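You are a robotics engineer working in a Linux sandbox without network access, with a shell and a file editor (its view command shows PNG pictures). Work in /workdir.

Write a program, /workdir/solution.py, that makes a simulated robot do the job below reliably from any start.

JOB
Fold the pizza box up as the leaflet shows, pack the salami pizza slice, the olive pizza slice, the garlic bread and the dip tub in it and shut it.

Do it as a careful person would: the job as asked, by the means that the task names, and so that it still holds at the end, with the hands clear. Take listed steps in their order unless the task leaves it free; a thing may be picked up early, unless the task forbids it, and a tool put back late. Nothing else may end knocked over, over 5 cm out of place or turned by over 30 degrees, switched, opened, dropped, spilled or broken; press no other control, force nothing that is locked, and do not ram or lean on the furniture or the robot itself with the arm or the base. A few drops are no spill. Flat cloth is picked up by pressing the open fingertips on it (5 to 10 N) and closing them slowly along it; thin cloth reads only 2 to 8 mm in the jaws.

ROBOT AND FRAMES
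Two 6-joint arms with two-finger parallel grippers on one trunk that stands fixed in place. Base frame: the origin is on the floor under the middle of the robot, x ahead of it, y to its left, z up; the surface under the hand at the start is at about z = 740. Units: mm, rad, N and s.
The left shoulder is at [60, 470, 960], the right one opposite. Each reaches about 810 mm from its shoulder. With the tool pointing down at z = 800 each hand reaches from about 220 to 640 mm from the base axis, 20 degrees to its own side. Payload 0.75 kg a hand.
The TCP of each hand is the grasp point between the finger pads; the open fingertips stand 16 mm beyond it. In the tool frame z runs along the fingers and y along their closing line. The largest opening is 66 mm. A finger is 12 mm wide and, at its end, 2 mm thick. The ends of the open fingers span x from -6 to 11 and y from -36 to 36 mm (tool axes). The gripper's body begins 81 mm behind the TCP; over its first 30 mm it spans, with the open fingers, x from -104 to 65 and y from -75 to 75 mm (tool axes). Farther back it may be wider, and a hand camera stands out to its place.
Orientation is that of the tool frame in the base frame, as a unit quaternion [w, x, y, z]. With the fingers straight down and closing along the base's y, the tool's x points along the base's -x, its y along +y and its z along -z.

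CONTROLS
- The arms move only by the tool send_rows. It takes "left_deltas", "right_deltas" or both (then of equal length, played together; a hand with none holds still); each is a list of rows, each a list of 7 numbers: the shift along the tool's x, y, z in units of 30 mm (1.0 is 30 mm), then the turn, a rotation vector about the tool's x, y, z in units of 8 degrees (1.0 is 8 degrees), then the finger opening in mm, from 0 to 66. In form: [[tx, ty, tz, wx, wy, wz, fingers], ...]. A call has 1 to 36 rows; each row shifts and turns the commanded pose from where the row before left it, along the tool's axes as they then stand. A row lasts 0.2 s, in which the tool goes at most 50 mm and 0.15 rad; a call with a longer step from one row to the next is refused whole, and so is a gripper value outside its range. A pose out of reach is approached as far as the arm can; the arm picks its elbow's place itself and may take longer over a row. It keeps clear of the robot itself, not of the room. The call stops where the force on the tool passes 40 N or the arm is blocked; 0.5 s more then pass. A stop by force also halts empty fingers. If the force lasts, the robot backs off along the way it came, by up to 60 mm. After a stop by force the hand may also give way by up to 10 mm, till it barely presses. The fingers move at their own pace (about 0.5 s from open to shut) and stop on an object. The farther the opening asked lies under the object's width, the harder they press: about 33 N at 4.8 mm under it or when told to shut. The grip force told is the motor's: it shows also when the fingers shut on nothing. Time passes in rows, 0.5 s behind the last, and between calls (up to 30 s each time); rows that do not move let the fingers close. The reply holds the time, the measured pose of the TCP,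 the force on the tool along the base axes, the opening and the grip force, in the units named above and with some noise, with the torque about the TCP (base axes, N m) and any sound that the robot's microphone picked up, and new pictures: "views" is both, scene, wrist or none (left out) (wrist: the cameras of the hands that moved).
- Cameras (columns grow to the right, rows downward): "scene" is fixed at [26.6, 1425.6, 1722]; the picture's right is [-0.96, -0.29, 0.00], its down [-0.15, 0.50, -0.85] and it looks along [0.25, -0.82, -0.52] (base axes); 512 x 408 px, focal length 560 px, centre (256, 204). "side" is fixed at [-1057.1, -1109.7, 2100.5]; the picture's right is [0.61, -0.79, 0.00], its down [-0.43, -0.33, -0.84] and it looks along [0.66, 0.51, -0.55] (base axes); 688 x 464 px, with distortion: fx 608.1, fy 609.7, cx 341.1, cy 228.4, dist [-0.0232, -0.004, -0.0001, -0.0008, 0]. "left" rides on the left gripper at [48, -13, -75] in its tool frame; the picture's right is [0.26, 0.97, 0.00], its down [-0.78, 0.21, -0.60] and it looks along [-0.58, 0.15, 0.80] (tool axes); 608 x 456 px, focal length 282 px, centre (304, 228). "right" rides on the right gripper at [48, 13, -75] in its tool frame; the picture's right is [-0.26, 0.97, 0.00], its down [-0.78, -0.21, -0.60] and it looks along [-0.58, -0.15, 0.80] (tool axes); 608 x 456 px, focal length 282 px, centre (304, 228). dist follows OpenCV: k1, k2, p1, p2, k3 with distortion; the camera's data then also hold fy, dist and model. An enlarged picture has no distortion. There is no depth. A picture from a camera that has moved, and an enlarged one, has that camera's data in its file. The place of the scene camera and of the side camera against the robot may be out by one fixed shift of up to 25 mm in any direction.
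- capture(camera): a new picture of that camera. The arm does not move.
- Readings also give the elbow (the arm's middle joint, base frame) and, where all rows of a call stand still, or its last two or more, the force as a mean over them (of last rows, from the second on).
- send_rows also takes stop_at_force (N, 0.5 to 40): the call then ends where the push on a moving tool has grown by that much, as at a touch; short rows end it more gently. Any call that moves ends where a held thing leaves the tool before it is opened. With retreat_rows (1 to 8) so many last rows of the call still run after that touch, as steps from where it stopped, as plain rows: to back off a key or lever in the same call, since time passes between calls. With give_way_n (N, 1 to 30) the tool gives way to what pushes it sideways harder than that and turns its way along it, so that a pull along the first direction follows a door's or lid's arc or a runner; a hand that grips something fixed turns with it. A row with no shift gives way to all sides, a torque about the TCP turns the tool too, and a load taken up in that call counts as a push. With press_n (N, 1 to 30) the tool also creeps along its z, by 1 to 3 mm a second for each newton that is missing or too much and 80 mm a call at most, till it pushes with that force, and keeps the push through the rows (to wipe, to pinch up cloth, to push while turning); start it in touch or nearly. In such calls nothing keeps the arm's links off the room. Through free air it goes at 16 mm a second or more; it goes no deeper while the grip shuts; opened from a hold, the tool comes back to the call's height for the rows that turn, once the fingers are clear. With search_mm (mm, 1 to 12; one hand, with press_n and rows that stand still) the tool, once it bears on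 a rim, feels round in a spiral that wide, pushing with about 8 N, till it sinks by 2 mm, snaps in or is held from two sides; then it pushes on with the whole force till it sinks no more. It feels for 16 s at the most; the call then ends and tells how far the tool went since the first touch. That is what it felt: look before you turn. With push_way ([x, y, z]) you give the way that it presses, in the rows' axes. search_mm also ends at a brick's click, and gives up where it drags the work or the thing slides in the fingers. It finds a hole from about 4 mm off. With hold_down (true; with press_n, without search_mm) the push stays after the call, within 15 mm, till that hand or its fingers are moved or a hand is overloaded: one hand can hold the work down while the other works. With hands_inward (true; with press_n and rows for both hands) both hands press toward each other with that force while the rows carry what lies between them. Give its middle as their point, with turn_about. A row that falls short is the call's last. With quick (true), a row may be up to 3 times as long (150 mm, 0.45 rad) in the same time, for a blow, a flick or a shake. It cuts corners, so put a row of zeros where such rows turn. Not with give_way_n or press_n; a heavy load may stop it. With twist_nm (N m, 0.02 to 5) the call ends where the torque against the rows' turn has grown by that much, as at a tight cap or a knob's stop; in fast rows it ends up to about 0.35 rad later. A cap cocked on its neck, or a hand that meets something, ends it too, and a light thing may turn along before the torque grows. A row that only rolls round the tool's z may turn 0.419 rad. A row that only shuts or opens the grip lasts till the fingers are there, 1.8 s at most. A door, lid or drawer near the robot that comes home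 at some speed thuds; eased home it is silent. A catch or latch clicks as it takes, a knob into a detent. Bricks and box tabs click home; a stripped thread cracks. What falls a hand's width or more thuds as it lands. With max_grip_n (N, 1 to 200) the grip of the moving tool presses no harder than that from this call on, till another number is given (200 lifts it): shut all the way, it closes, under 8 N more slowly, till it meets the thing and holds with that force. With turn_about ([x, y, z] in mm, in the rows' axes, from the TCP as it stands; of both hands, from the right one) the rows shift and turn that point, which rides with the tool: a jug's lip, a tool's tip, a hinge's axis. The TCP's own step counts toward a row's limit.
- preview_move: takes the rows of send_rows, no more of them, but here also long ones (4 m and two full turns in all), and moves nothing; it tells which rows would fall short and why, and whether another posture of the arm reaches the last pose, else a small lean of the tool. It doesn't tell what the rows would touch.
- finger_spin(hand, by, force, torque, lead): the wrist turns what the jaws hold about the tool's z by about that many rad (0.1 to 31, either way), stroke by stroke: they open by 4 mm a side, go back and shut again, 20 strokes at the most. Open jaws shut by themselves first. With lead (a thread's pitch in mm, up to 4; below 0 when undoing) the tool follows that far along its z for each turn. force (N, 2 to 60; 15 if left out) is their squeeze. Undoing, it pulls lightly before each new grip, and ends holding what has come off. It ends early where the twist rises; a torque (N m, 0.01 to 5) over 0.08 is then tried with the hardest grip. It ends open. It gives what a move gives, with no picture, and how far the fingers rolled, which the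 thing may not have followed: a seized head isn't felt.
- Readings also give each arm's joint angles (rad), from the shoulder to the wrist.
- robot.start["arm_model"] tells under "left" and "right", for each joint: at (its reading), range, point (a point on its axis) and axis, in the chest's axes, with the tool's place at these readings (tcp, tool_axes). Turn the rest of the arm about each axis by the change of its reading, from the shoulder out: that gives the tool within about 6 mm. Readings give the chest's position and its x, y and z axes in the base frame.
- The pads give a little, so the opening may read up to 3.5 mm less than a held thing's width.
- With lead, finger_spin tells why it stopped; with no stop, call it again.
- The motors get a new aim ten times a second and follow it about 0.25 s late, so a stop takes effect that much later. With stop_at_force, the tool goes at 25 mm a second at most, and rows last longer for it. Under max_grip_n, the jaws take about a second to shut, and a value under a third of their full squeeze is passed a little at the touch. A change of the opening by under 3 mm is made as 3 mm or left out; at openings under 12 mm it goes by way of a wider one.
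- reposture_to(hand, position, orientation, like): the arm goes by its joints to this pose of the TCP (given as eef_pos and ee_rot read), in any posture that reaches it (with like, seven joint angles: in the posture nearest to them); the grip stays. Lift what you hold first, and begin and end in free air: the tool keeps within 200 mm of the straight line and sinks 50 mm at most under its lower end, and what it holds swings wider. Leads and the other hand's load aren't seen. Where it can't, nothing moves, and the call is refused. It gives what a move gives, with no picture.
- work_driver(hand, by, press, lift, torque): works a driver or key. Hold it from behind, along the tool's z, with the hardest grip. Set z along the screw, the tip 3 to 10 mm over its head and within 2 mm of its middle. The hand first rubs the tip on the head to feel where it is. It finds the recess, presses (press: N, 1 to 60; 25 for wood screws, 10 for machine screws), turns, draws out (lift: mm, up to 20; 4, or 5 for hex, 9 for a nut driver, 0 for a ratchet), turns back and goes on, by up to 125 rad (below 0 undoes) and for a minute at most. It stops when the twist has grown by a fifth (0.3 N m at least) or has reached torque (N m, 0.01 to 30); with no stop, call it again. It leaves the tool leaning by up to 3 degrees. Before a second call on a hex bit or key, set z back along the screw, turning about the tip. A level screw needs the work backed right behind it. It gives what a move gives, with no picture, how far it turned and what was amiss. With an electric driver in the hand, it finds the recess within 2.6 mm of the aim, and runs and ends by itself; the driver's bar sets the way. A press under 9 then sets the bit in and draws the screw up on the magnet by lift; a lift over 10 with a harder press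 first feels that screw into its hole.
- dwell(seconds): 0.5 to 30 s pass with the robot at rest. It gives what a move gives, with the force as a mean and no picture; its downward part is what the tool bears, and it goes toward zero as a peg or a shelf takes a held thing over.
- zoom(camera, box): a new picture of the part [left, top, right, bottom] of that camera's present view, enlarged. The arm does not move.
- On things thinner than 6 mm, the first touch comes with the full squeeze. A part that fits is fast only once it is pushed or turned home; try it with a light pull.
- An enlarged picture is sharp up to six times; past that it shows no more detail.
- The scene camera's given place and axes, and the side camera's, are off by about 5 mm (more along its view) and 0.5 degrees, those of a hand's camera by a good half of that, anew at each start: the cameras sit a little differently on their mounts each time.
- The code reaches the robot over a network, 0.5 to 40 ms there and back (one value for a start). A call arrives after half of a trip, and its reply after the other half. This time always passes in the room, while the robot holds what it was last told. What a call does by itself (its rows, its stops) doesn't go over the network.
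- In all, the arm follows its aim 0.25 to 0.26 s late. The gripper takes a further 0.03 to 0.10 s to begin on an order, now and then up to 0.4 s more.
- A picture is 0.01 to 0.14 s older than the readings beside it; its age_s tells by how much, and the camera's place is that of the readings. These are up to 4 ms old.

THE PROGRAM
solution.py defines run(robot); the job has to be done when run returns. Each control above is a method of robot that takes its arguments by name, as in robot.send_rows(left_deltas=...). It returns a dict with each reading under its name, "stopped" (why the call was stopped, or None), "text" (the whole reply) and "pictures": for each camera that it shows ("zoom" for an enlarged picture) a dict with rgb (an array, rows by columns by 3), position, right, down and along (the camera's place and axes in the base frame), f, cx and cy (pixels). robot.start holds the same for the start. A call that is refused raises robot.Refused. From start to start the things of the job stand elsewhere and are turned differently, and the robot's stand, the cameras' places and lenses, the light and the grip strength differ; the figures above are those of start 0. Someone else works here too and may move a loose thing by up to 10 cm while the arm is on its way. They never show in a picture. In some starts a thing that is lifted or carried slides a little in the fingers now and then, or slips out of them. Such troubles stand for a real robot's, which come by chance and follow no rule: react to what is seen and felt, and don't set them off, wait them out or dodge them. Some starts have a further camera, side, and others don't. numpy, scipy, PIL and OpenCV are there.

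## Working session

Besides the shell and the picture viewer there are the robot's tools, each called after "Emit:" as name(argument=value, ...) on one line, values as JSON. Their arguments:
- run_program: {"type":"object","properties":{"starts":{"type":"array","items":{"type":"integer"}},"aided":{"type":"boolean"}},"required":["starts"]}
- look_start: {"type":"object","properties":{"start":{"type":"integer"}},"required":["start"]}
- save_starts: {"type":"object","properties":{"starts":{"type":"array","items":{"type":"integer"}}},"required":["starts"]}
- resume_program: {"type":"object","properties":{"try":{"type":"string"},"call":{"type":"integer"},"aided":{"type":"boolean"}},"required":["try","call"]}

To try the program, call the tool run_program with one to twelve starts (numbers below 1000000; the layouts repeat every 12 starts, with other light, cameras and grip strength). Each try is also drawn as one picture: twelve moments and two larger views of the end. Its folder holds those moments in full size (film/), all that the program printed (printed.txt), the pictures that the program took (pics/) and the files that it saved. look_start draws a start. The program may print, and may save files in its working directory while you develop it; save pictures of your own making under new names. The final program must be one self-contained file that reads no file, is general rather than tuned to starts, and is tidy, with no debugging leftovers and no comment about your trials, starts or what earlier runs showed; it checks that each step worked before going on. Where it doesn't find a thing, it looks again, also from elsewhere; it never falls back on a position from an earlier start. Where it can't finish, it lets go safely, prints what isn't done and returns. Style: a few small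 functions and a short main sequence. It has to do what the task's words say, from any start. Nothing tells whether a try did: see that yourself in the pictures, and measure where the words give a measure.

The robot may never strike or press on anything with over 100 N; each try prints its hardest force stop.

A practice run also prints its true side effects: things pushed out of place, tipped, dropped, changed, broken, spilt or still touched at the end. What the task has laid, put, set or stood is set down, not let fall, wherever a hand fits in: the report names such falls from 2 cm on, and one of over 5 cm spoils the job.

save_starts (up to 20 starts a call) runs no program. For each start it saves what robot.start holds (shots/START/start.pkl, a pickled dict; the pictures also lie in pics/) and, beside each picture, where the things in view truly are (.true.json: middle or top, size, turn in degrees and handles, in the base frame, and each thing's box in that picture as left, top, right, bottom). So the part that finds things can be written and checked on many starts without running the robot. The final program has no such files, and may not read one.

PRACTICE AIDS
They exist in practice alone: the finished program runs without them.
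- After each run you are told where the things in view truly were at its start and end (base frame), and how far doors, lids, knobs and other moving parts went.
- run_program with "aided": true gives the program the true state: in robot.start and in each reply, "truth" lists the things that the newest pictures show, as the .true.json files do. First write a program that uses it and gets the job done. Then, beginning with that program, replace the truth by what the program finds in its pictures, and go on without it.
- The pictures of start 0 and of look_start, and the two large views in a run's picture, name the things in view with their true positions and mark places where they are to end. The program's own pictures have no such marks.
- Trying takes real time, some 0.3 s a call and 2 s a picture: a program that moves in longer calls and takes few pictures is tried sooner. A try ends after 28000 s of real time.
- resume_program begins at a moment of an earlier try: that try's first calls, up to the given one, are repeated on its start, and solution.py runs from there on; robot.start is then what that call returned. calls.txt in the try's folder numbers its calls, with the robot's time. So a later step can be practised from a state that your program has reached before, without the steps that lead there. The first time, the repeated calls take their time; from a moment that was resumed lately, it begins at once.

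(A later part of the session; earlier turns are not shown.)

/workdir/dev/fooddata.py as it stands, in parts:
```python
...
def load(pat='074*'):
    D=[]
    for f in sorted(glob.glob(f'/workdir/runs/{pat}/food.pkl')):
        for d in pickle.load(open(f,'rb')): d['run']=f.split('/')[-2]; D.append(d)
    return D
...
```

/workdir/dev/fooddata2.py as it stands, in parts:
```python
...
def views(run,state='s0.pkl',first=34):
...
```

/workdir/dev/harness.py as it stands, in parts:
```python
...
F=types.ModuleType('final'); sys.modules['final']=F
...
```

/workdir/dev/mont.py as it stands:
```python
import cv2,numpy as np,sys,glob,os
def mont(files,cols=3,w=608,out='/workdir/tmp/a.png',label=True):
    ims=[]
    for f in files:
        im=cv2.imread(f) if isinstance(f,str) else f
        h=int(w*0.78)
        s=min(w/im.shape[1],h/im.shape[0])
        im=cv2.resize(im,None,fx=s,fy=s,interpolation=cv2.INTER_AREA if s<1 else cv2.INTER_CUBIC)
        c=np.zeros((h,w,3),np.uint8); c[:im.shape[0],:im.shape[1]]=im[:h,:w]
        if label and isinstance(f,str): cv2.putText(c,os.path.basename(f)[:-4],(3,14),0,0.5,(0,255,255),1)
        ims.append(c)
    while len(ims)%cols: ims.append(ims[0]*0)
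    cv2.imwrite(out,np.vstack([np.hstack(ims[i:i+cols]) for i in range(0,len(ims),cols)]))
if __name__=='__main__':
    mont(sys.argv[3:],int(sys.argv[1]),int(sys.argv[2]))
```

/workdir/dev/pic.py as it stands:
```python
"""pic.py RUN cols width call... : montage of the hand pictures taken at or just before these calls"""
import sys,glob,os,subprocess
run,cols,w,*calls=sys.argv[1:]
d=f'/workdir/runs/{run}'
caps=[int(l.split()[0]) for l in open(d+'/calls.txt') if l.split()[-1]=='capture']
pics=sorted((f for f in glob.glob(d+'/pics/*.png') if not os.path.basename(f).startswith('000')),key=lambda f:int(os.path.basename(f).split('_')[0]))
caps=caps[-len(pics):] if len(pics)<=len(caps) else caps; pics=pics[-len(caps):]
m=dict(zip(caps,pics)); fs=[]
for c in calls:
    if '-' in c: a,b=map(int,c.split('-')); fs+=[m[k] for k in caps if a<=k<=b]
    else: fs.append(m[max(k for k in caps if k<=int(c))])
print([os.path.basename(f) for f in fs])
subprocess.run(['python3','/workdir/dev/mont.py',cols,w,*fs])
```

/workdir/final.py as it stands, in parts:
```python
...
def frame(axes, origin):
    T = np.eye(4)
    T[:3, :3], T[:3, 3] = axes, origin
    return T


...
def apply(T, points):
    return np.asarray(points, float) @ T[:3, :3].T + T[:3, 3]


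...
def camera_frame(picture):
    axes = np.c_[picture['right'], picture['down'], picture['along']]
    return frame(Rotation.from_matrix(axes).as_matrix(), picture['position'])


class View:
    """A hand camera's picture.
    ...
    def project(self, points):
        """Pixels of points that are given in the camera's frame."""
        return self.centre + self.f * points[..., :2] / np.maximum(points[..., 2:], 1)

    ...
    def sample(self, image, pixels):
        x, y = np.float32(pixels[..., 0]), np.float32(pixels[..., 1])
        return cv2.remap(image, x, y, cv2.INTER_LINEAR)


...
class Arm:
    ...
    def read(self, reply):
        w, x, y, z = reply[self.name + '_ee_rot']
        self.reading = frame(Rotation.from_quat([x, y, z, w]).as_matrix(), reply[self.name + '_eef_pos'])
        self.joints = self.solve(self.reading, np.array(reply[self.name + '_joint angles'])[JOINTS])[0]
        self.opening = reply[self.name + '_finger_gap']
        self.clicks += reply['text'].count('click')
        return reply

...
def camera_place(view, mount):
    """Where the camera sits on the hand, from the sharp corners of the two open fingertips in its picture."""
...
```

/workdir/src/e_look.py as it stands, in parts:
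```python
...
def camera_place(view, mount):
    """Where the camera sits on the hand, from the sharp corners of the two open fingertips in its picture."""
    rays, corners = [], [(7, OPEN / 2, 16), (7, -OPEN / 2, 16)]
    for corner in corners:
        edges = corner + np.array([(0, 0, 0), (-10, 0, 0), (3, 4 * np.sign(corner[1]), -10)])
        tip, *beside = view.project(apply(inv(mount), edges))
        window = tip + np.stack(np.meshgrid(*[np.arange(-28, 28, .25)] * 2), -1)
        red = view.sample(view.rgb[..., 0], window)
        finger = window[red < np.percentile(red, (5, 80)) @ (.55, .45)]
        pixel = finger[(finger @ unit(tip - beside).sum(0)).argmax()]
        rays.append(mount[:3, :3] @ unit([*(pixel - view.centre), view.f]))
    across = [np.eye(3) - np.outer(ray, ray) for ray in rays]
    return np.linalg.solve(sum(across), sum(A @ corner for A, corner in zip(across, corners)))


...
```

Emit:
run_program(starts=[18,19,20,23], aided=true)

```text
start 18: the program ran to its end; ended at 216 s after 130 calls; force stops 0; side effects: salami pizza broken; picture: runs/080_start18/film.png
truly, at the start (base frame, mm): pizza box middle [447.0, -327.0, 741.0], turned -173.0 degrees; salami pizza slice middle [643.0, 251.0, 762.0], turned 166.0 degrees; pizza box inside top [448.0, -328.0, 743.0], turned -173.0 degrees; olive pizza slice middle [548.0, 261.0, 762.0], turned -19.0 degrees; garlic bread middle [463.0, 297.0, 761.0], turned 79.0 degrees; dip tub middle [388.0, 320.0, 763.0], turned 73.0 degrees; pizza board middle [523.0, 278.0, 746.0], turned 73.0 degrees; pizza box inner wall middle [424.0, -148.0, 741.0], turned to 0.0 degrees (shut 90.0, open 0.0); pizza box right front ear middle [311.0, -216.0, 741.0], turned to -0.0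 degrees (shut 90.0, open 0.0); pizza box wall top middle [428.0, -175.0, 741.0], turned to -0.0 degrees (shut 90.0, open 0.0); pizza box front wall middle [431.0, -202.0, 741.0], turned to -0.0 degrees (shut 90.0, open 0.0); pizza box left front ear middle [550.0, -185.0, 741.0], turned to -0.0 degrees (shut 90.0, open 0.0); pizza box right side middle [328.0, -342.0, 741.0], turned to 0.0 degrees (shut 90.0, open 0.0); pizza box left side middle [567.0, -311.0, 741.0], turned to 0.0 degrees (shut 90.0, open 0.0)
truly, at the end (base frame, mm): pizza box middle [346.0, -157.0, 742.0], turned -180.0 degrees; salami pizza slice middle [314.0, 60.0, 751.0], turned 75.0 degrees; pizza box inside top [346.0, -159.0, 743.0], turned -180.0 degrees; olive pizza slice middle [551.0, 260.0, 762.0], turned -19.0 degrees; garlic bread middle [466.0, 296.0, 761.0], turned 79.0 degrees; dip tub middle [391.0, 319.0, 763.0], turned 73.0 degrees; pizza box inner wall middle [345.0, 23.0, 742.0], turned to -0.0 degrees (shut 90.0, open 0.0); pizza box wall top middle [346.0, -4.0, 742.0], turned to -0.0 degrees (shut 90.0, open 0.0); pizza box front wall middle [346.0, -31.0, 742.0], turned to -0.0 degrees (shut 90.0, open 0.0); pizza box right front ear middle [225.0, -30.0, 742.0], turned to 0.1 degrees (shut 90.0, open 0.0); pizza box left front ear middle [466.0, -29.0, 742.0], turned to 0.0 degrees (shut 90.0, open 0.0); pizza box right side middle [225.0, -157.0, 742.0], turned to 0.1 degrees (shut 90.0, open 0.0); pizza box lid middle [347.0, -403.0, 741.0], turned to 0.0 degrees (shut 90.0, open 0.0); pizza box left side middle [467.0, -157.0, 742.0], turned to 0.2 degrees (shut 90.0, open 0.0); pizza box lid flap middle [348.0, -519.0, 742.0], turned to 0.3 degrees (shut 90.0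, open 0.0); pizza box left lid wing middle [458.0, -406.0, 742.0], turned to 0.6 degrees (shut 90.0, open 0.0)
truly, parts that move: pizza box inner wall turns from 90 (shut) to 0 (open) degrees: 0 at the start, 0 to 0 on the way, -0 at the end; pizza box right front ear turns from 90 (shut) to 0 (open) degrees: -0 at the start, -0 to 0.1 on the way, 0.1 at the end; pizza box wall top turns from 90 (shut) to 0 (open) degrees: -0 at the start, -0 to -0 on the way, -0 at the end; pizza box front wall turns from 90 (shut) to 0 (open) degrees: -0 at the start, -0 to 0.1 on the way, -0 at the end; pizza box left front ear turns from 90 (shut) to 0 (open) degrees: -0 at the start, -0 to -0 on the way, 0 at the end; pizza box right side turns from 90 (shut) to 0 (open) degrees: 0 at the start, 0 to 0.1 on the way, 0.1 at the end; pizza box left side turns from 90 (shut) to 0 (open) degrees: 0 at the start, 0 to 0.2 on the way, 0.2 at the end; pizza box right back ear turns from 90 (shut) to 0 (open) degrees: 0 at the start, 0 to 0.2 on the way, 0.2 at the end
[e0,-6,2] 
== s0 @56 (346,-157,180) 
[87+12 -296,-209 ] [88+12 -296,-208 ] bring False g27 (-296,-208,12 y-11 t0) 
sal@74 l180 p0 r9 to(40,-39 y90) False g27/1 [85+12 -285,-209 ] [86+12 -285,-209 ] [88+12 -285,-209 ] 
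sal@87 l-179 p-12 r6 to(41,-31 y-105) False g66/0 [86+12 -287,-209 ] [86+12 -287,-209 ] [87+12 -287,-209 ] 
sal@103 l-179 p-12 r6 to(41,-31 y-105) False g42/4 [87+12 -284,-207 ] [86+12 -284,-207 ] [87+12 -284,-207 ] 
sal@122 l-179 p-12 r3 to(41,-31 y-105) True g44/4 , shift(z=10) @ arm.aim)
    ~~~~~~~^^^^^^^^^^^^^^^^^^^^^^^^^^^^^^^^^^^^^^^^^
  File "/workdir/dev/harness.py", line 38, in g
    r=f(*a,**k); after(r,*a,**k); return r
                 ~~~~~^^^^^^^^^^
  File "/workdir/dev/harness.py", line 95, in after_inspect
    out("[%.0f%+.0f"%tuple(100*np.array(S.spots[food.name])),'none' if p is None else f'{q[0,3]:.0f},{q[1,3]:.0f}',rel(food.name)*(not r or abs(q[:2,3]).max()<100 or S.verbose>1)+']',end=' ')
                                                                                                                   ~~~~~~~~~~~~~~^^~~~~~~~~~~~~~~~~~~~~~~~~~~~~~~~~~~~~~~~~~~~~~~~
TypeError: can't multiply sequence by non-int of type 'numpy.bool'

293s

start 19: the program ran to its end; ended at 623 s after 591 calls; force stops 0; side effects: none; picture: runs/080_start19/film.png
truly, at the start (base frame, mm): pizza box middle [350.0, -73.0, 741.0], turned 171.0 degrees; salami pizza slice middle [418.0, 274.0, 762.0], turned -13.0 degrees; pizza box inside top [350.0, -74.0, 743.0], turned 171.0 degrees; olive pizza slice middle [513.0, 265.0, 762.0], turned 162.0 degrees; garlic bread middle [598.0, 231.0, 761.0], turned -100.0 degrees; dip tub middle [673.0, 209.0, 763.0], turned -106.0 degrees; pizza box right side middle [231.0, -54.0, 741.0], turned to 0.0 degrees (shut 90.0, open 0.0); pizza box right front ear middle [250.0, 72.0, 741.0], turned to -0.0 degrees (shut 90.0, open 0.0); pizza box right back ear middle [212.0, -178.0, 741.0],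 turned to 0.0 degrees (shut 90.0, open 0.0); pizza box front wall middle [369.0, 52.0, 741.0], turned to -0.0 degrees (shut 90.0, open 0.0); pizza box back wall middle [331.0, -197.0, 741.0], turned to -0.0 degrees (shut 90.0, open 0.0); pizza box wall top middle [373.0, 79.0, 741.0], turned to -0.0 degrees (shut 90.0, open 0.0); pizza box left side middle [469.0, -91.0, 741.0], turned to 0.0 degrees (shut 90.0, open 0.0); pizza box inner wall middle [377.0, 105.0, 741.0], turned to 0.0 degrees (shut 90.0, open 0.0); pizza box left front ear middle [488.0, 35.0, 741.0], turned to -0.0 degrees (shut 90.0, open 0.0); pizza box left back ear middle [450.0, -215.0, 741.0], turned to 0.0 degrees (shut 90.0, open 0.0)
truly, at the end (base frame, mm): pizza box middle [373.0, -158.0, 741.0], turned 170.0 degrees; salami pizza slice middle [418.0, 274.0, 762.0], turned -13.0 degrees; pizza box inside top [373.0, -160.0, 743.0], turned 170.0 degrees; olive pizza slice middle [513.0, 265.0, 762.0], turned 162.0 degrees; garlic bread middle [598.0, 231.0, 761.0], turned -100.0 degrees; dip tub middle [673.0, 209.0, 763.0], turned -106.0 degrees; pizza board middle [538.0, 249.0, 746.0], turned -106.0 degrees; pizza box inner wall middle [406.0, 19.0, 742.0], turned to 0.0 degrees (shut 90.0, open 0.0); pizza box lid middle [328.0, -400.0, 742.0], turned to -0.0 degrees (shut 90.0, open 0.0); pizza box left lid wing middle [437.0, -424.0, 742.0], turned to 0.1 degrees (shut 90.0, open 0.0); pizza box lid flap middle [307.0, -514.0, 742.0], turned to 0.0 degrees (shut 90.0, open 0.0); pizza box wall top middle [401.0, -8.0, 742.0], turned to 0.0 degrees (shut 90.0, open 0.0); pizza box back wall middle [350.0, -282.0, 742.0], turned to 0.0 degrees (shut 90.0, open 0.0); pizza box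 right lid wing middle [219.0, -383.0, 742.0], turned to 0.0 degrees (shut 90.0, open 0.0); pizza box left back ear middle [469.0, -303.0, 742.0], turned to 0.3 degrees (shut 90.0, open 0.0); pizza box front wall middle [396.0, -35.0, 742.0], turned to 0.1 degrees (shut 90.0, open 0.0)
truly, parts that move: pizza box right side turns from 90 (shut) to 0 (open) degrees: 0 at the start, 0 to 0.4 on the way, 0.4 at the end; pizza box right front ear turns from 90 (shut) to 0 (open) degrees: -0 at the start, -0 to -0 on the way, -0 at the end; pizza box right back ear turns from 90 (shut) to 0 (open) degrees: 0 at the start, 0 to 0.3 on the way, 0.3 at the end; pizza box front wall turns from 90 (shut) to 0 (open) degrees: -0 at the start, -0 to 0.2 on the way, 0.1 at the end; pizza box back wall turns from 90 (shut) to 0 (open) degrees: -0 at the start, -0 to -0 on the way, 0 at the end; pizza box wall top turns from 90 (shut) to 0 (open) degrees: -0 at the start, -0 to -0 on the way, 0 at the end; pizza box left side turns from 90 (shut) to 0 (open) degrees: 0 at the start, 0 to 0.2 on the way, 0.2 at the end; pizza box inner wall turns from 90 (shut) to 0 (open) degrees: 0 at the start, 0 to 0 on the way, 0 at the end
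2 ] 
sal@273 l180 p-12 r0 to(41,-31 y105) False g35/0 [90+12 -71,-233 ] [90+12 -71,-233 ] [91+12 -73,-232 ] 
sal@289 l180 p-12 r0 to(41,-31 y105) False g66/0 [89+12 -72,-233 ] [89+12 -72,-233 ] [90+12 -74,-232 ] 
sal@305 l180 p-12 r0 to(41,-31 y105) False g29/0 [89+12 -72,-232 ] [88+12 -71,-232 ] [90+12 -74,-231 ] 
sal@321 l180 p-12 r0 to(41,-31 y105) False g32/0 [90+12 -72,-233 ] [89+12 -72,-233 ] [90+12 -74,-232 ] 
sal@335 l180 p-12 r0 to(41,-31 y105) False g33/0 [90+12 -72,-232 ] [89+12 -71,-232 ] [90+12 -73,-231 ] 
sal@351 l180 p-12 r0 to(41,-31 y105) False g66/0 [89+12 -71,-233 ] [89+12 -72,-233 ] [90+12 -73,-232 ] 
sal@364 l180 p-12 r0 to(41,-31 y105) False g66/0 [90+12 -72,-233 ] [89+12 -72,-234 ] [91+12 -74,-232 ] 
sal@380 l180 p-12 r0 to(41,-31 y105) False g66/0 [90+12 -71,-233 ] [90+12 -71,-233 ] [91+12 -73,-232 ] 
sal@396 l180 p-12 r0 to(41,-31 y105) False g66/0 [89+12 -72,-232 ] [89+12 -72,-233 ] [89+12 -74,-231 ] 
sal@409 l180 p-12 r0 to(41,-31 y105) False g66/0 [90+12 -72,-233 ] [90+12 -71,-233 ] [89+12 -74,-231 ] 
sal@425 l180 p-12 r0 to(41,-31 y105) False g66/0 [90+12 -72,-233 ] [89+12 -71,-233 ] [91+12 -74,-232 ] 
sal@441 l180 p-12 r0 to(41,-31 y105) False g66/0 [89+12 -71,-232 ] [89+12 -71,-233 ] [90+12 -73,-231 ] 
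sal@454 l180 p-12 r0 to(41,-31 y105) False g66/0 [90+12 -72,-233 ] [89+12 -71,-233 ] [90+12 -73,-232 ] 
sal@470 l180 p-12 r0 to(41,-31 y105) False g66/0 [89+12 -72,-233 ] [88+12 -71,-233 ] [91+12 -74,-232 ] 
sal@483 l180 p-12 r0 to(41,-31 y105) False g66/0 [89+12 -72,-232 ] [89+12 -71,-233 ] [90+12 -73,-231 ] 
sal@496 l180 p-12 r0 to(41,-31 y105) False g66/0 [89+12 -71,-233 ] [89+12 -71,-233 ] [89+12 -73,-232 ] 
sal@509 l180 p-12 r0 to(41,-31 y105) False g66/0 [90+12 -72,-232 ] [90+12 -72,-232 ] [91+12 -74,-231 ] 
sal@522 l180 p-12 r0 to(41,-31 y105) False g66/0 [89+12 -71,-232 ] [89+12 -71,-232 ] [90+12 -74,-231 ] 
sal@535 l180 p-12 r0 to(41,-31 y105) False g66/0 [88+12 -72,-233 ] [90+12 -71,-233 ] [91+12 -73,-232 ] 
sal@548 l180 p-12 r0 to(41,-31 y105) False g66/0 [91+12 -72,-233 ] [90+12 -72,-233 ] [90+12 -74,-232 ] 
sal@561 l180 p-12 r0 to(41,-31 y105) False g66/0 [90+12 -71,-232 ] [90+12 -71,-233 ] [90+12 -73,-232 ] 
sal@574 l180 p-12 r0 to(41,-31 y105) False g66/0 [90+12 -72,-233 ] [89+12 -72,-233 ] [90+12 -73,-231 ] 
sal@587 l180 p-12 r0 to(41,-31 y105) False g66/0 [90+12 -72,-233 ] 
NOT DONE: this could not be laid in the box: salami pizza slice, olive pizza slice, garlic bread, dip tub

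== fail @591 (361,37,182) 
664s

start 20: the program ran to its end; ended at 432 s after 308 calls; force stops 0; side effects: none; picture: runs/080_start20/film.png
truly, at the start (base frame, mm): pizza box middle [399.0, -27.0, 741.0], turned -175.0 degrees; salami pizza slice middle [669.0, 290.0, 762.0], turned -174.0 degrees; pizza box inside top [400.0, -28.0, 743.0], turned -175.0 degrees; olive pizza slice middle [577.0, 267.0, 762.0], turned 1.0 degrees; garlic bread middle [485.0, 272.0, 761.0], turned 99.0 degrees; dip tub middle [407.0, 268.0, 763.0], turned 93.0 degrees; pizza box right side middle [279.0, -37.0, 741.0], turned to 0.0 degrees (shut 90.0, open 0.0); pizza box right front ear middle [268.0, 90.0, 741.0], turned to -0.0 degrees (shut 90.0, open 0.0); pizza board middle [547.0, 275.0, 746.0], turned 93.0 degrees; pizza box right back ear middle [290.0, -162.0, 741.0], turned to 0.0 degrees (shut 90.0, open 0.0); pizza box front wall middle [388.0, 99.0, 741.0], turned to -0.0 degrees (shut 90.0, open 0.0); pizza box wall top middle [386.0, 126.0, 741.0], turned to 0.0 degrees (shut 90.0, open 0.0); pizza box back wall middle [410.0, -152.0, 741.0], turned to -0.0 degrees (shut 90.0, open 0.0); pizza box inner wall middle [384.0, 153.0, 741.0], turned to 0.0 degrees (shut 90.0, open 0.0); pizza box left side middle [520.0, -16.0, 741.0], turned to 0.0 degrees (shut 90.0, open 0.0); pizza box left front ear middle [508.0, 111.0, 741.0], turned to -0.0 degrees (shut 90.0, open 0.0)
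truly, at the end (base frame, mm): pizza box middle [358.0, -156.0, 742.0], turned 179.0 degrees; salami pizza slice middle [669.0, 208.0, 761.0], turned -159.0 degrees; pizza box inside top [358.0, -158.0, 743.0], turned 179.0 degrees; olive pizza slice middle [316.0, 71.0, 752.0], turned 15.0 degrees; garlic bread middle [460.0, 270.0, 761.0], turned 98.0 degrees; dip tub middle [382.0, 267.0, 763.0], turned 91.0 degrees; pizza box inner wall middle [362.0, 24.0, 742.0], turned to 0.0 degrees (shut 90.0, open 0.0); pizza box wall top middle [361.0, -3.0, 742.0], turned to -0.0 degrees (shut 90.0, open 0.0); pizza box front wall middle [361.0, -30.0, 742.0], turned to -0.0 degrees (shut 90.0, open 0.0); pizza box right front ear middle [240.0, -26.0, 742.0], turned to 0.0 degrees (shut 90.0, open 0.0); pizza box left front ear middle [481.0, -31.0, 742.0], turned to 0.0 degrees (shut 90.0, open 0.0); pizza box right side middle [237.0, -153.0, 742.0], turned to 0.2 degrees (shut 90.0, open 0.0); pizza box lid middle [352.0, -402.0, 741.0], turned to 0.0 degrees (shut 90.0, open 0.0); pizza box lid flap middle [349.0, -518.0, 742.0], turned to 0.3 degrees (shut 90.0, open 0.0); pizza box left lid wing middle [463.0, -408.0, 742.0], turned to 0.6 degrees (shut 90.0, open 0.0); pizza box left side middle [478.0, -159.0, 742.0], turned to 0.4 degrees (shut 90.0, open 0.0)
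truly, parts that move: pizza box right side turns from 90 (shut) to 0 (open) degrees: 0 at the start, 0 to 0.2 on the way, 0.2 at the end; pizza box right front ear turns from 90 (shut) to 0 (open) degrees: -0 at the start, -0 to -0 on the way, 0 at the end; pizza box right back ear turns from 90 (shut) to 0 (open) degrees: 0 at the start, -0.1 to 0.1 on the way, 0.1 at the end; pizza box front wall turns from 90 (shut) to 0 (open) degrees: -0 at the start, -0 to 0.2 on the way, -0 at the end; pizza box wall top turns from 90 (shut) to 0 (open) degrees: 0 at the start, 0 to 0 on the way, -0 at the end; pizza box back wall turns from 90 (shut) to 0 (open) degrees: -0 at the start, -0.1 to 0.1 on the way, 0 at the end; pizza box inner wall turns from 90 (shut) to 0 (open) degrees: 0 at the start, 0 to 0 on the way, 0 at the end; pizza box left side turns from 90 (shut) to 0 (open) degrees: 0 at the start, 0 to 0.4 on the way, 0.4 at the end
[e7,-4,0] 
== s0 @47 (358,-156,179) 
[89+12 -325,-250 ] [90+12 -325,-249 ] 
sal@62 l-178 p-24 r5 to(41,-31 y-105) False g66/0 [90+12 -326,-250 ] [89+12 -326,-249 ] [91+12 -326,-250 ] 
sal@73 l-178 p-24 r5 to(41,-31 y-105) False g66/0 [90+12 -326,-249 ] [90+12 -326,-249 ] [91+12 -326,-249 ] 
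sal@90 l-178 p-24 r5 to(41,-31 y-105) False g34/2 [88+12 -321,-228 (-319,-231,12 y13 t0)] [78+2 -324,-223 ] [91+12 -322,-229 ] 
sal@104 l-179 p-28 r3 to(41,-31 y-105) False g66/0 [90+12 -322,-229 ] [76+2 -324,-223 ] [91+12 -322,-229 ] 
sal@121 l-179 p-28 r3 to(41,-31 y-105) False g33/3 [89+12 -321,-207 (-319,-209,12 y19 t0)] [79+2 -324,-202 ] [90+12 -321,-207 ] 
sal@138 l-179 p-24 r3 to(33,-39 y-165) False g32/2 [65+2 -325,-157 (-323,-171,11 y22 t17)] NOPLAN sal [86+12 -205,-230 (-206,-227,12 y179 t0)] [86+12 -206,-231 ] [86+12 -206,-231 ] 
oli@162 l180 p-12 r0 to(33,-39 y-165) False g47/4 [86+12 -209,-232 ] [86+12 -209,-232 ] [85+12 -209,-232 ] 
oli@176 l180 p-12 r0 to(33,-39 y-165) False g41/3 [84+12 -211,-242 ] [82+12 -212,-242 ] [82+12 -211,-242 ] 
oli@190 l180 p-12 r0 to(33,-39 y-165) False g66/0 [81+12 -212,-242 ] [83+12 -212,-241 ] [86+12 -212,-241 ] 
oli@205 l180 p-12 r0 to(33,-39 y-165) False g42/2 [86+12 -211,-245 ] [85+12 -212,-245 ] [84+12 -212,-245 ] 
oli@227 l180 p-12 r0 to(33,-39 y-165) False g43/0 [85+12 -215,-252 ] [86+12 -215,-252 ] [87+12 -215,-252 ] 
oli@242 l180 p-12 r0 to(33,-39 y-165) False g40/10 [84+12 -215,-257 ] [82+12 -215,-258 ] [85+12 -215,-257 ] 
oli@265 l180 p-12 r0 to(33,-39 y-165) False g44/0 [83+12 -216,-262 ] [84+12 -216,-263 ] [85+12 -216,-263 ] 
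oli@280 l180 p-12 r0 to(33,-39 y-165) False g41/1 [87+12 -218,-276 ] [85+12 -217,-276 ] [85+12 -218,-276 ] 
oli@300 l180 p-12 r0 to(33,-39 y-165) True g45/3 , shift(z=10) @ arm.aim)
    ~~~~~~~^^^^^^^^^^^^^^^^^^^^^^^^^^^^^^^^^^^^^^^^^
  File "/workdir/dev/harness.py", line 38, in g
    r=f(*a,**k); after(r,*a,**k); return r
                 ~~~~~^^^^^^^^^^
  File "/workdir/dev/harness.py", line 95, in after_inspect
    out("[%.0f%+.0f"%tuple(100*np.array(S.spots[food.name])),'none' if p is None else f'{q[0,3]:.0f},{q[1,3]:.0f}',rel(food.name)*(not r or abs(q[:2,3]).max()<100 or S.verbose>1)+']',end=' ')
                                                                                                                   ~~~~~~~~~~~~~~^^~~~~~~~~~~~~~~~~~~~~~~~~~~~~~~~~~~~~~~~~~~~~~~~
TypeError: can't multiply sequence by non-int of type 'numpy.bool'

529s

start 23: the program ran to its end; ended at 258 s after 129 calls; force stops 0; side effects: none; picture: runs/080_start23/film.png
truly, at the start (base frame, mm): pizza box middle [463.0, -104.0, 741.0], turned 176.0 degrees; salami pizza slice middle [687.0, 292.0, 762.0], turned -165.0 degrees; pizza box inside top [463.0, -106.0, 743.0], turned 176.0 degrees; olive pizza slice middle [599.0, 254.0, 762.0], turned 10.0 degrees; garlic bread middle [508.0, 243.0, 761.0], turned 108.0 degrees; dip tub middle [431.0, 227.0, 763.0], turned 102.0 degrees; pizza box right side middle [342.0, -97.0, 741.0], turned to 0.0 degrees (shut 90.0, open 0.0); pizza box right front ear middle [350.0, 30.0, 741.0], turned to -0.0 degrees (shut 90.0, open 0.0); pizza box front wall middle [470.0, 21.0, 741.0], turned to -0.0 degrees (shut 90.0, open 0.0); pizza box wall top middle [472.0, 49.0, 741.0], turned to 0.0 degrees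 (shut 90.0, open 0.0); pizza box right back ear middle [335.0, -222.0, 741.0], turned to 0.0 degrees (shut 90.0, open 0.0); pizza box inner wall middle [474.0, 75.0, 741.0], turned to 0.0 degrees (shut 90.0, open 0.0); pizza box back wall middle [455.0, -230.0, 741.0], turned to -0.0 degrees (shut 90.0, open 0.0); pizza box left side middle [583.0, -112.0, 741.0], turned to 0.0 degrees (shut 90.0, open 0.0); pizza box left front ear middle [591.0, 16.0, 741.0], turned to -0.0 degrees (shut 90.0, open 0.0); pizza box left back ear middle [575.0, -237.0, 741.0], turned to 0.0 degrees (shut 90.0, open 0.0)
truly, at the end (base frame, mm): pizza box middle [344.0, -159.0, 742.0], turned 179.0 degrees; salami pizza slice middle [317.0, 64.0, 752.0], turned 74.0 degrees; pizza box inside top [344.0, -161.0, 743.0], turned 179.0 degrees; olive pizza slice middle [568.0, 256.0, 762.0], turned 10.0 degrees; garlic bread middle [508.0, 243.0, 761.0], turned 108.0 degrees; dip tub middle [432.0, 227.0, 763.0], turned 102.0 degrees; pizza box inner wall middle [349.0, 21.0, 741.0], turned to -0.0 degrees (shut 90.0, open 0.0); pizza box wall top middle [348.0, -6.0, 742.0], turned to -0.0 degrees (shut 90.0, open 0.0); pizza box front wall middle [347.0, -33.0, 742.0], turned to 0.0 degrees (shut 90.0, open 0.0); pizza box right front ear middle [227.0, -28.0, 742.0], turned to 0.2 degrees (shut 90.0, open 0.0); pizza box left front ear middle [468.0, -35.0, 742.0], turned to 0.2 degrees (shut 90.0, open 0.0); pizza box right side middle [223.0, -156.0, 742.0], turned to 0.4 degrees (shut 90.0, open 0.0); pizza box lid middle [338.0, -405.0, 741.0], turned to 0.0 degrees (shut 90.0, open 0.0); pizza box left side middle [465.0, -162.0, 742.0], turned to 0.4 degrees (shut 90.0, open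 0.0); pizza box left lid wing middle [449.0, -411.0, 742.0], turned to 0.5 degrees (shut 90.0, open 0.0); pizza box lid flap middle [335.0, -521.0, 742.0], turned to 0.2 degrees (shut 90.0, open 0.0)
truly, parts that move: pizza box right side turns from 90 (shut) to 0 (open) degrees: 0 at the start, 0 to 0.4 on the way, 0.4 at the end; pizza box right front ear turns from 90 (shut) to 0 (open) degrees: -0 at the start, -0 to 0.2 on the way, 0.2 at the end; pizza box front wall turns from 90 (shut) to 0 (open) degrees: -0 at the start, -0 to 0.1 on the way, 0 at the end; pizza box wall top turns from 90 (shut) to 0 (open) degrees: 0 at the start, 0 to 0 on the way, -0 at the end; pizza box right back ear turns from 90 (shut) to 0 (open) degrees: 0 at the start, 0 to 0.3 on the way, 0.3 at the end; pizza box inner wall turns from 90 (shut) to 0 (open) degrees: 0 at the start, 0 to 0 on the way, -0 at the end; pizza box back wall turns from 90 (shut) to 0 (open) degrees: -0 at the start, -0.1 to -0 on the way, -0 at the end; pizza box left side turns from 90 (shut) to 0 (open) degrees: 0 at the start, 0 to 0.4 on the way, 0.4 at the end
[e-7,-2,0] 
== s0 @40 (344,-159,179) 
[87+12 -338,-252 ] [89+12 -338,-251 ] 
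sal@54 l-178 p-24 r5 to(33,-39 y-165) False g66/0 [88+12 -338,-251 ] [89+12 -338,-251 ] [89+12 -338,-251 ] 
sal@75 l-178 p-24 r5 to(33,-39 y-165) True g47/2 bring False g0 (-329,-260,12 y25 t0) [0+0 none (-329,-260,12 y25 t0)] [88+12 -334,-259 ] [87+12 -333,-259 ] 
sal@103 l180 p-24 r0 to(41,-31 y-105) False g66/0 [88+12 -334,-260 ] [88+12 -334,-260 ] [87+12 -334,-260 ] 
sal@122 l180 p-24 r0 to(41,-31 y-105) True g46/2 , shift(z=10) @ arm.aim)
    ~~~~~~~^^^^^^^^^^^^^^^^^^^^^^^^^^^^^^^^^^^^^^^^^
  File "/workdir/dev/harness.py", line 38, in g
    r=f(*a,**k); after(r,*a,**k); return r
                 ~~~~~^^^^^^^^^^
  File "/workdir/dev/harness.py", line 95, in after_inspect
    out("[%.0f%+.0f"%tuple(100*np.array(S.spots[food.name])),'none' if p is None else f'{q[0,3]:.0f},{q[1,3]:.0f}',rel(food.name)*(not r or abs(q[:2,3]).max()<100 or S.verbose>1)+']',end=' ')
                                                                                                                   ~~~~~~~~~~~~~~^^~~~~~~~~~~~~~~~~~~~~~~~~~~~~~~~~~~~~~~~~~~~~~~~
TypeError: can't multiply sequence by non-int of type 'numpy.bool'

356s
```

```bash
cd /workdir; head -c 1500 runs/080_start19/printed.txt; sed -n '262,292p' runs/080_start19/calls.txt | tr '\n' ' '; python3 dev/pic.py 080_start19 3 520 262-277; cp tmp/a.png tmp/b.png
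```

```text
[e-1,4,1] 
== s0 @33 (373,-158,170) 
[88+12 -71,-233 ] [88+12 -74,-232 ] 
sal@51 l180 p-12 r0 to(41,-31 y105) False g35/0 [89+12 -71,-233 ] [89+12 -72,-233 ] [91+12 -74,-232 ] 
sal@65 l180 p-12 r0 to(41,-31 y105) False g32/0 [89+12 -72,-232 ] [89+12 -71,-233 ] [91+12 -74,-231 ] 
sal@81 l180 p-12 r0 to(41,-31 y105) False g30/0 [89+12 -72,-233 ] [90+12 -71,-233 ] [90+12 -74,-232 ] 
sal@96 l180 p-12 r0 to(41,-31 y105) False g33/0 [89+12 -71,-233 ] [88+12 -71,-232 ] [91+12 -73,-232 ] 
sal@110 l180 p-12 r0 to(41,-31 y105) False g33/0 [89+12 -71,-232 ] [88+12 -71,-233 ] [91+12 -73,-231 ] 
sal@124 l180 p-12 r0 to(41,-31 y105) False g36/0 [89+12 -72,-232 ] [88+12 -72,-233 ] [90+12 -74,-231 ] 
sal@137 l180 p-12 r0 to(41,-31 y105) False g66/0 [90+12 -72,-232 ] [88+12 -72,-232 ] [91+12 -74,-231 ] 
sal@151 l180 p-12 r0 to(41,-31 y105) False g35/0 [89+12 -72,-233 ] [90+12 -71,-232 ] [91+12 -74,-231 ] 
sal@167 l180 p-12 r0 to(41,-31 y105) False g35/0 [90+12 -72,-233 ] [88+12 -72,-233 ] [90+12 -74,-232 ] 
sal@181 l180 p-12 r0 to(41,-31 y105) False g35/0 [90+12 -71,-233 ] [90+12 -71,-233 ] [91+12 -73,-232 ] 
sal@195 l180 p-12 r0 to(41,-31 y105) False g35/0 [89+12 -72,-232 ] [89+12 -72,-233 ] [90+12 -74,-231 ] 
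sal@209 l180 p-12 r0 to(41,-31 y105) False g35/0 [90+12 -71,-233 ] [90+12 -71,-233 ] [89+12 -73,-232 ] 
sal@225 l180 p-12 r0 to(41,-31 y105) False g35/0 [90+12 -71,-233 ] [90+12 -71,-233 ] [91+12 -73,-232 ] 
sal@241 l180 p-12 r0 to(41,-31 y105) False g35/0 [89+12 -71,-233 ] [90+12 -71,262 316.1 s send_rows 263 316.1 s capture 264 318.0 s send_rows 265 318.1 s capture 266 319.8 s send_rows 267 320.5 s send_rows 268 321.2 s send_rows 269 322.0 s send_rows 270 323.4 s send_rows 271 324.1 s send_rows 272 325.2 s send_rows 273 326.4 s dwell 274 327.6 s send_rows 275 328.9 s send_rows 276 329.7 s send_rows 277 329.7 s capture 278 331.4 s send_rows 279 331.5 s capture 280 333.4 s send_rows 281 333.4 s capture 282 335.3 s send_rows 283 336.1 s send_rows 284 336.8 s send_rows 285 337.6 s send_rows 286 338.9 s send_rows 287 339.7 s send_rows 288 340.4 s send_rows 289 341.2 s send_rows 290 342.1 s send_rows 291 343.5 s send_rows 292 344.2 s send_rows ['298_left.png', '300_left.png', '313_left.png']
```

View /workdir/tmp/b.png

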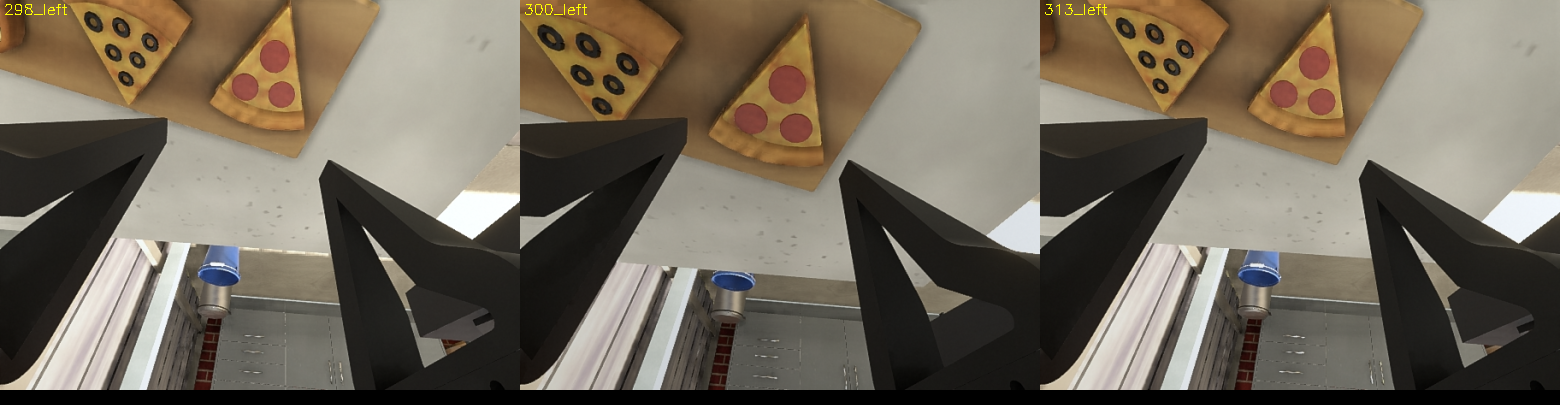

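```bash
cd /workdir; cat > tmp/t.py <<'E'
import sys; sys.path.insert(0,'/workdir/dev')
from fooddata2 import *
for run in sorted(glob.glob('/workdir/runs/07[49]_*')+glob.glob('/workdir/runs/080_*')):
    left,right,B,ang,E,things,n=pickle.load(open(f'{run}/s0.pkl','rb'))
    print(run[-11:],'L',left.mount[:3,3],left.errors[:12],'R',right.mount[:3,3])
for k,v,T,th in views('080_start19',first=0):
    if k>80: break
    print(k,F.camera_place(v,F.frame(left.mount[:3,:3],(48,-13,-75))),end=' ')
E
python3 tmp/t.py
```

```text
074_start13 L [ 46.5  -9.  -71.3] [ 0.  -0.1  0.3 -2.2  1.4 -0.  -0.   0.   0.9  0.1 -0.1 -0. ] R [ 53.5  13.7 -78. ]
074_start16 L [ 50.8  -8.  -73.9] [-0.  -0.1 -0.1 -4.2  1.3 -0.   0.  -0.  -1.6  0.  -0.   0. ] R [ 45.7  14.6 -71.3]
074_start18 L [ 48.  -15.6 -80.6] [-0.  -0.2 -0.   1.9  0.6  0.9  0.   0.  -0.9 -0.  -0.   0. ] R [ 45.6  13.8 -72.9]
074_start19 L [ 46.3  -7.3 -73.9] [ 0.  -0.  -0.   2.5  1.4 -4.8  0.   0.  -0.9  0.1 -0.1 -0. ] R [ 47.4  14.2 -75.2]
074_start21 L [ 46.2 -12.9 -75.1] [ 0.  -0.2  0.2 -0.5  0.8 -4.2 -0.   0.  -0.5 -0.   0.1 -0. ] R [ 45.1  12.4 -73.3]
074_start22 L [ 47.  -14.1 -75.3] [ 0.  -0.4 -0.  -2.4  1.6 -0.3 -0.   0.  -1.7 -0.2  0.3 -0. ] R [ 46.   14.4 -72.1]
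079_start13 L [ 46.5  -9.  -71.3] [ 0.  -0.1  0.3 -2.3  1.4 -0.  -0.   0.   0.5  0.  -0.  -0. ] R [ 53.5  13.7 -78. ]
079_start21 L [ 46.1 -12.8 -75. ] [ 0.  -0.2  0.1 -0.5  0.8 -4.5 -0.  -0.  -0.9 -0.1  0.2 -0. ] R [ 45.1  12.3 -73.3]
/079_start3 L [ 50.7 -10.  -77.1] [-0.  -0.3 -0.   1.8  0.9 -0.6  0.   0.  -1.1 -0.1  0.1  0. ] R [ 47.   11.9 -76.9]
080_start18 L [ 48.  -15.6 -80.7] [ 0.  -0.2  0.   1.9  0.5  0.8  0.  -0.  -0.7  0.  -0.1 -0. ] R [ 45.7  13.9 -73. ]
080_start19 L [ 47.5 -19.7 -95.5] [  0.    0.3  -2.5   2.6   4.1  -5.5  -0.    0.  -28.5  -0.    0.1  -0. ] R [ 47.5  14.2 -75.4]
080_start20 L [ 48.8 -12.8 -74.9] [-0.  -0.2  0.2  1.3 -0.   0.9  0.  -0.   0.  -0.  -0.   0. ] R [ 49.4  11.5 -76.5]
080_start23 L [ 47.5 -12.7 -74. ] [ 0.  -0.1  0.3  1.6  1.3 -1.2  0.  -0.  -0.2  0.  -0.1  0. ] R [ 45.9  12.9 -79.4]
0 [ 46.2  -7.4 -74.1] 31 [ 48.9 -14.8 -90.9] 33 [ 57.1 -18.  -97.1] 36 [ 37.7 -10.3 -63.9] 38 [ 46.1  -7.4 -73.8] 42 [ 50.2 -17.1 -95.2] 47 [ 45.6  -9.7 -79.4] 51 [ 49.2 -16.8 -94.2] 53 [ 46.1  -7.4 -74. ] 56 [ 49.1 -16.8 -94.3] 71 [ 49.1 -16.8 -94.3] 73 [ 46.1  -7.4 -73.9] 75 [ 49.2 -16.8 -94.5] 
```

```bash
cd /workdir; cat > tmp/t.py <<'E'
import sys; sys.path.insert(0,'/workdir/dev')
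from fooddata2 import *
left=pickle.load(open('/workdir/runs/080_start19/s0.pkl','rb'))[0]; m=F.frame(left.mount[:3,:3],(48,-13,-75))
cols=[]
for k,v,T,th in views('080_start19',first=0):
    if k>52: break
    ims=[]
    for c in ((7,33,16),(7,-33,16)):
        t=v.project(F.apply(F.inv(m),c)); w=t+np.stack(np.meshgrid(*[np.arange(-40,40,.4)]*2),-1); ims.append(v.sample(v.rgb,w))
    cols.append(np.vstack(ims))
cv2.imwrite('tmp/a.png',np.clip(np.hstack(cols)[...,::-1]*230,0,255).astype('u1'))
E
python3 tmp/t.py
```

```text
(no output)
```

View /workdir/tmp/a.png

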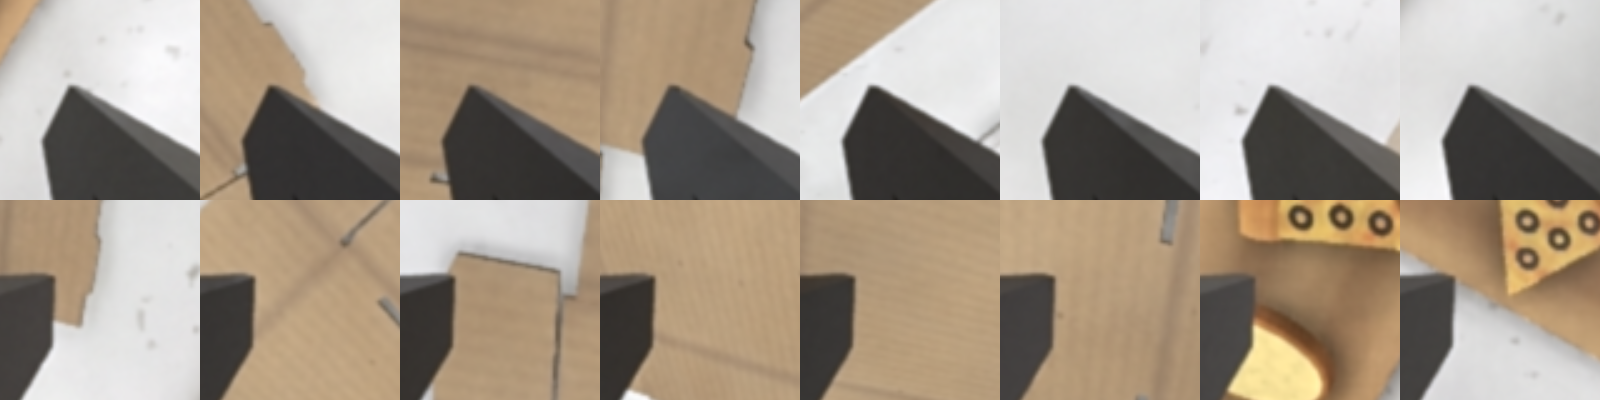

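```bash
cd /workdir; python3 - <<'E'
s=open('src/e_look.py').read()
s=s.replace("""        finger = window[red < np.percentile(red, (5, 80)) @ (.55, .45)]
""","""        _, patches = cv2.connectedComponents(np.uint8(red < np.percentile(red, (5, 80)) @ (.55, .45)))
        finger = window[patches == np.bincount(patches[patches > 0]).argmax()]
""")
open('src/e_look.py','w').write(s)
E
cat > tmp/t.py <<'E'
import sys; sys.path.insert(0,'/workdir/dev')
from fooddata2 import *
for run in sorted(glob.glob('/workdir/runs/07[49]_*')+glob.glob('/workdir/runs/080_*')):
    arms=pickle.load(open(f'{run}/s0.pkl','rb')); n0=arms[-1]; row=[]
    for a in arms[:2]:
        m=F.frame(a.mount[:3,:3],(48,-13 if a.name=='left' else 13,-75)); P=[]
        for f in sorted(glob.glob(f'{run}/pics/0[0-6]?_{a.name}.json'))[1:(6 if a.name=='left' else 8)]:
            j=json.load(open(f)); j['rgb']=cv2.imread(f[:-4]+'png')[...,::-1]
            P.append(F.camera_place(F.View(j,F.camera_frame(j)),m))
        md=np.median(P,0); row.append(f"{md} {' '.join(f'{x:.1f}' for x in F.norm(P-md,axis=1))}")
    print(run[-7:],' | '.join(row))
E
python3 tmp/t.py
```

```text
start13 [ 46.6  -9.  -71.3] 0.0 0.1 0.2 0.1 0.0 | [ 53.4  13.7 -77.9] 0.1 0.2 0.1 0.1 0.1 0.3 0.1
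start16 [ 50.8  -8.  -74. ] 0.0 0.2 0.1 0.1 0.1 | [ 45.7  14.6 -71.2] 0.2 0.0 0.2 16.3 0.0 0.1 0.0
start18 [ 48.2 -15.5 -80.8] 0.0 | [ 45.8  13.8 -73.1] 0.1 0.1 0.3 0.1 0.0 0.3 0.2
start19 [ 46.4  -7.2 -74. ] 0.3 0.1 0.0 0.1 0.0 | [ 47.4  14.2 -75.2] 0.0 0.2 0.0 0.0 0.0 0.1 0.1
start21 [ 46.1 -12.8 -74.9] 0.1 0.2 0.1 0.2 0.2 | [ 45.1  12.4 -73.3] 0.1 0.1 0.0 0.0 0.1 0.1 0.2
numpy/_core/fromnumeric.py:3860: RuntimeWarning: Mean of empty slice.
  return _methods._mean(a, axis=axis, dtype=dtype,
numpy/_core/_methods.py:144: RuntimeWarning: invalid value encountered in scalar divide
  ret = ret.dtype.type(ret / rcount)
Traceback (most recent call last):
  File "/workdir/tmp/t.py", line 10, in <module>
    md=np.median(P,0); row.append(f"{md} {' '.join(f'{x:.1f}' for x in F.norm(P-md,axis=1))}")
                                                                       ~~~~~~^^^^^^^^^^^^^
numpy.exceptions.AxisError: axis 1 is out of bounds for array of dimension 1
```

```bash
cd /workdir; sed -i "s#sorted(glob.glob(f'{run}/pics/0\[0-6\]?_{a.name}.json'))#sorted(glob.glob(f'{run}/pics/0??_{a.name}.json'))#" tmp/t.py; python3 tmp/t.py | tail -9; cat runs/080_start18/printed.txt | head -8; sed -n '60,125p' runs/080_start18/calls.txt | awk '{printf "%s:%s%s ",$1,$2,substr($4,1,1)}'
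```

```text
start21 [ 46.1 -12.8 -74.9] 0.1 0.2 0.1 0.2 0.2 | [ 45.1  12.4 -73.3] 0.1 0.1 0.0 0.0 0.1 0.1 0.2
start22 [ 46.9 -14.1 -75.2] 0.2 0.0 0.2 0.0 0.2 | [ 46.   14.4 -72.2] 0.1 0.0 0.2 0.0 0.0 0.1 0.0
start13 [ 46.6  -9.  -71.3] 0.0 0.1 0.2 0.1 0.0 | [ 53.4  13.7 -78. ] 0.1 0.2 0.1 0.0 0.1 0.2 0.1
start21 [ 46.2 -12.9 -75.1] 0.0 0.2 0.2 0.0 0.0 | [ 45.1  12.4 -73.3] 0.1 0.1 0.0 0.0 0.1 0.0 0.1
_start3 [ 50.6 -10.  -76.8] 0.3 0.0 0.1 0.3 0.1 | [ 47.1  11.9 -76.9] 0.0 0.2 0.1 0.1 0.2 0.1 0.3
start18 [ 48.2 -15.5 -80.8] 0.2 0.0 0.2 0.0 0.0 | [ 45.8  13.8 -73.2] 0.0 0.2 0.0 0.0 0.3 0.2 0.2
start19 [ 46.3  -7.2 -73.9] 0.5 0.0 0.1 0.0 0.0 | [ 47.4  14.2 -75.2] 0.0 0.1 0.1 0.2 0.1 0.2 0.4
start20 [ 48.8 -12.8 -74.9] 0.0 0.3 0.1 0.1 0.3 | [ 49.3  11.4 -76.5] 0.1 0.0 0.1 0.0 0.2 0.0 0.1
start23 [ 47.5 -12.7 -74. ] 0.1 0.0 0.2 0.1 0.0 | [ 45.8  12.9 -79.3] 0.1 0.0 0.0 0.3 0.1 0.0 0.1
[e0,-6,2] 
== s0 @56 (346,-157,180) 
[87+12 -296,-209 ] [88+12 -296,-208 ] bring False g27 (-296,-208,12 y-11 t0) 
sal@74 l180 p0 r9 to(40,-39 y90) False g27/1 [85+12 -285,-209 ] [86+12 -285,-209 ] [88+12 -285,-209 ] 
sal@87 l-179 p-12 r6 to(41,-31 y-105) False g66/0 [86+12 -287,-209 ] [86+12 -287,-209 ] [87+12 -287,-209 ] 
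sal@103 l-179 p-12 r6 to(41,-31 y-105) False g42/4 [87+12 -284,-207 ] [86+12 -284,-207 ] [87+12 -284,-207 ] 
sal@122 l-179 p-12 r3 to(41,-31 y-105) True g44/4 , shift(z=10) @ arm.aim)
    ~~~~~~~^^^^^^^^^^^^^^^^^^^^^^^^^^^^^^^^^^^^^^^^^
60:128.4s 61:128.5c 62:133.2s 63:133.2c 64:137.8s 65:138.6s 66:139.9s 67:140.7s 68:142.0s 69:143.2d 70:144.4d 71:145.7d 72:146.9d 73:149.0s 74:150.0s 75:151.0s 76:152.1s 77:152.9s 78:152.9c 79:155.8s 80:155.9c 81:158.6s 82:158.6c 83:161.4s 84:162.1s 85:162.9s 86:163.9s 87:165.2s 88:166.2s 89:167.3s 90:168.1s 91:168.2c 92:170.9s 93:170.9c 94:173.6s 95:173.7c 96:176.0s 97:176.8s 98:178.2s 99:179.0s 100:179.7s 101:181.1s 102:182.3d 103:183.6d 104:184.7s 105:185.9s 106:187.2s 107:187.2c 108:189.2s 109:189.2c 110:191.5s 111:191.5c 112:193.4s 113:194.2s 114:194.9s 115:196.3s 116:197.0s 117:198.0s 118:199.2d 119:200.4d 120:201.7d 121:203.1s 122:204.3d 123:210.1s 124:211.1s 125:211.8s 
```

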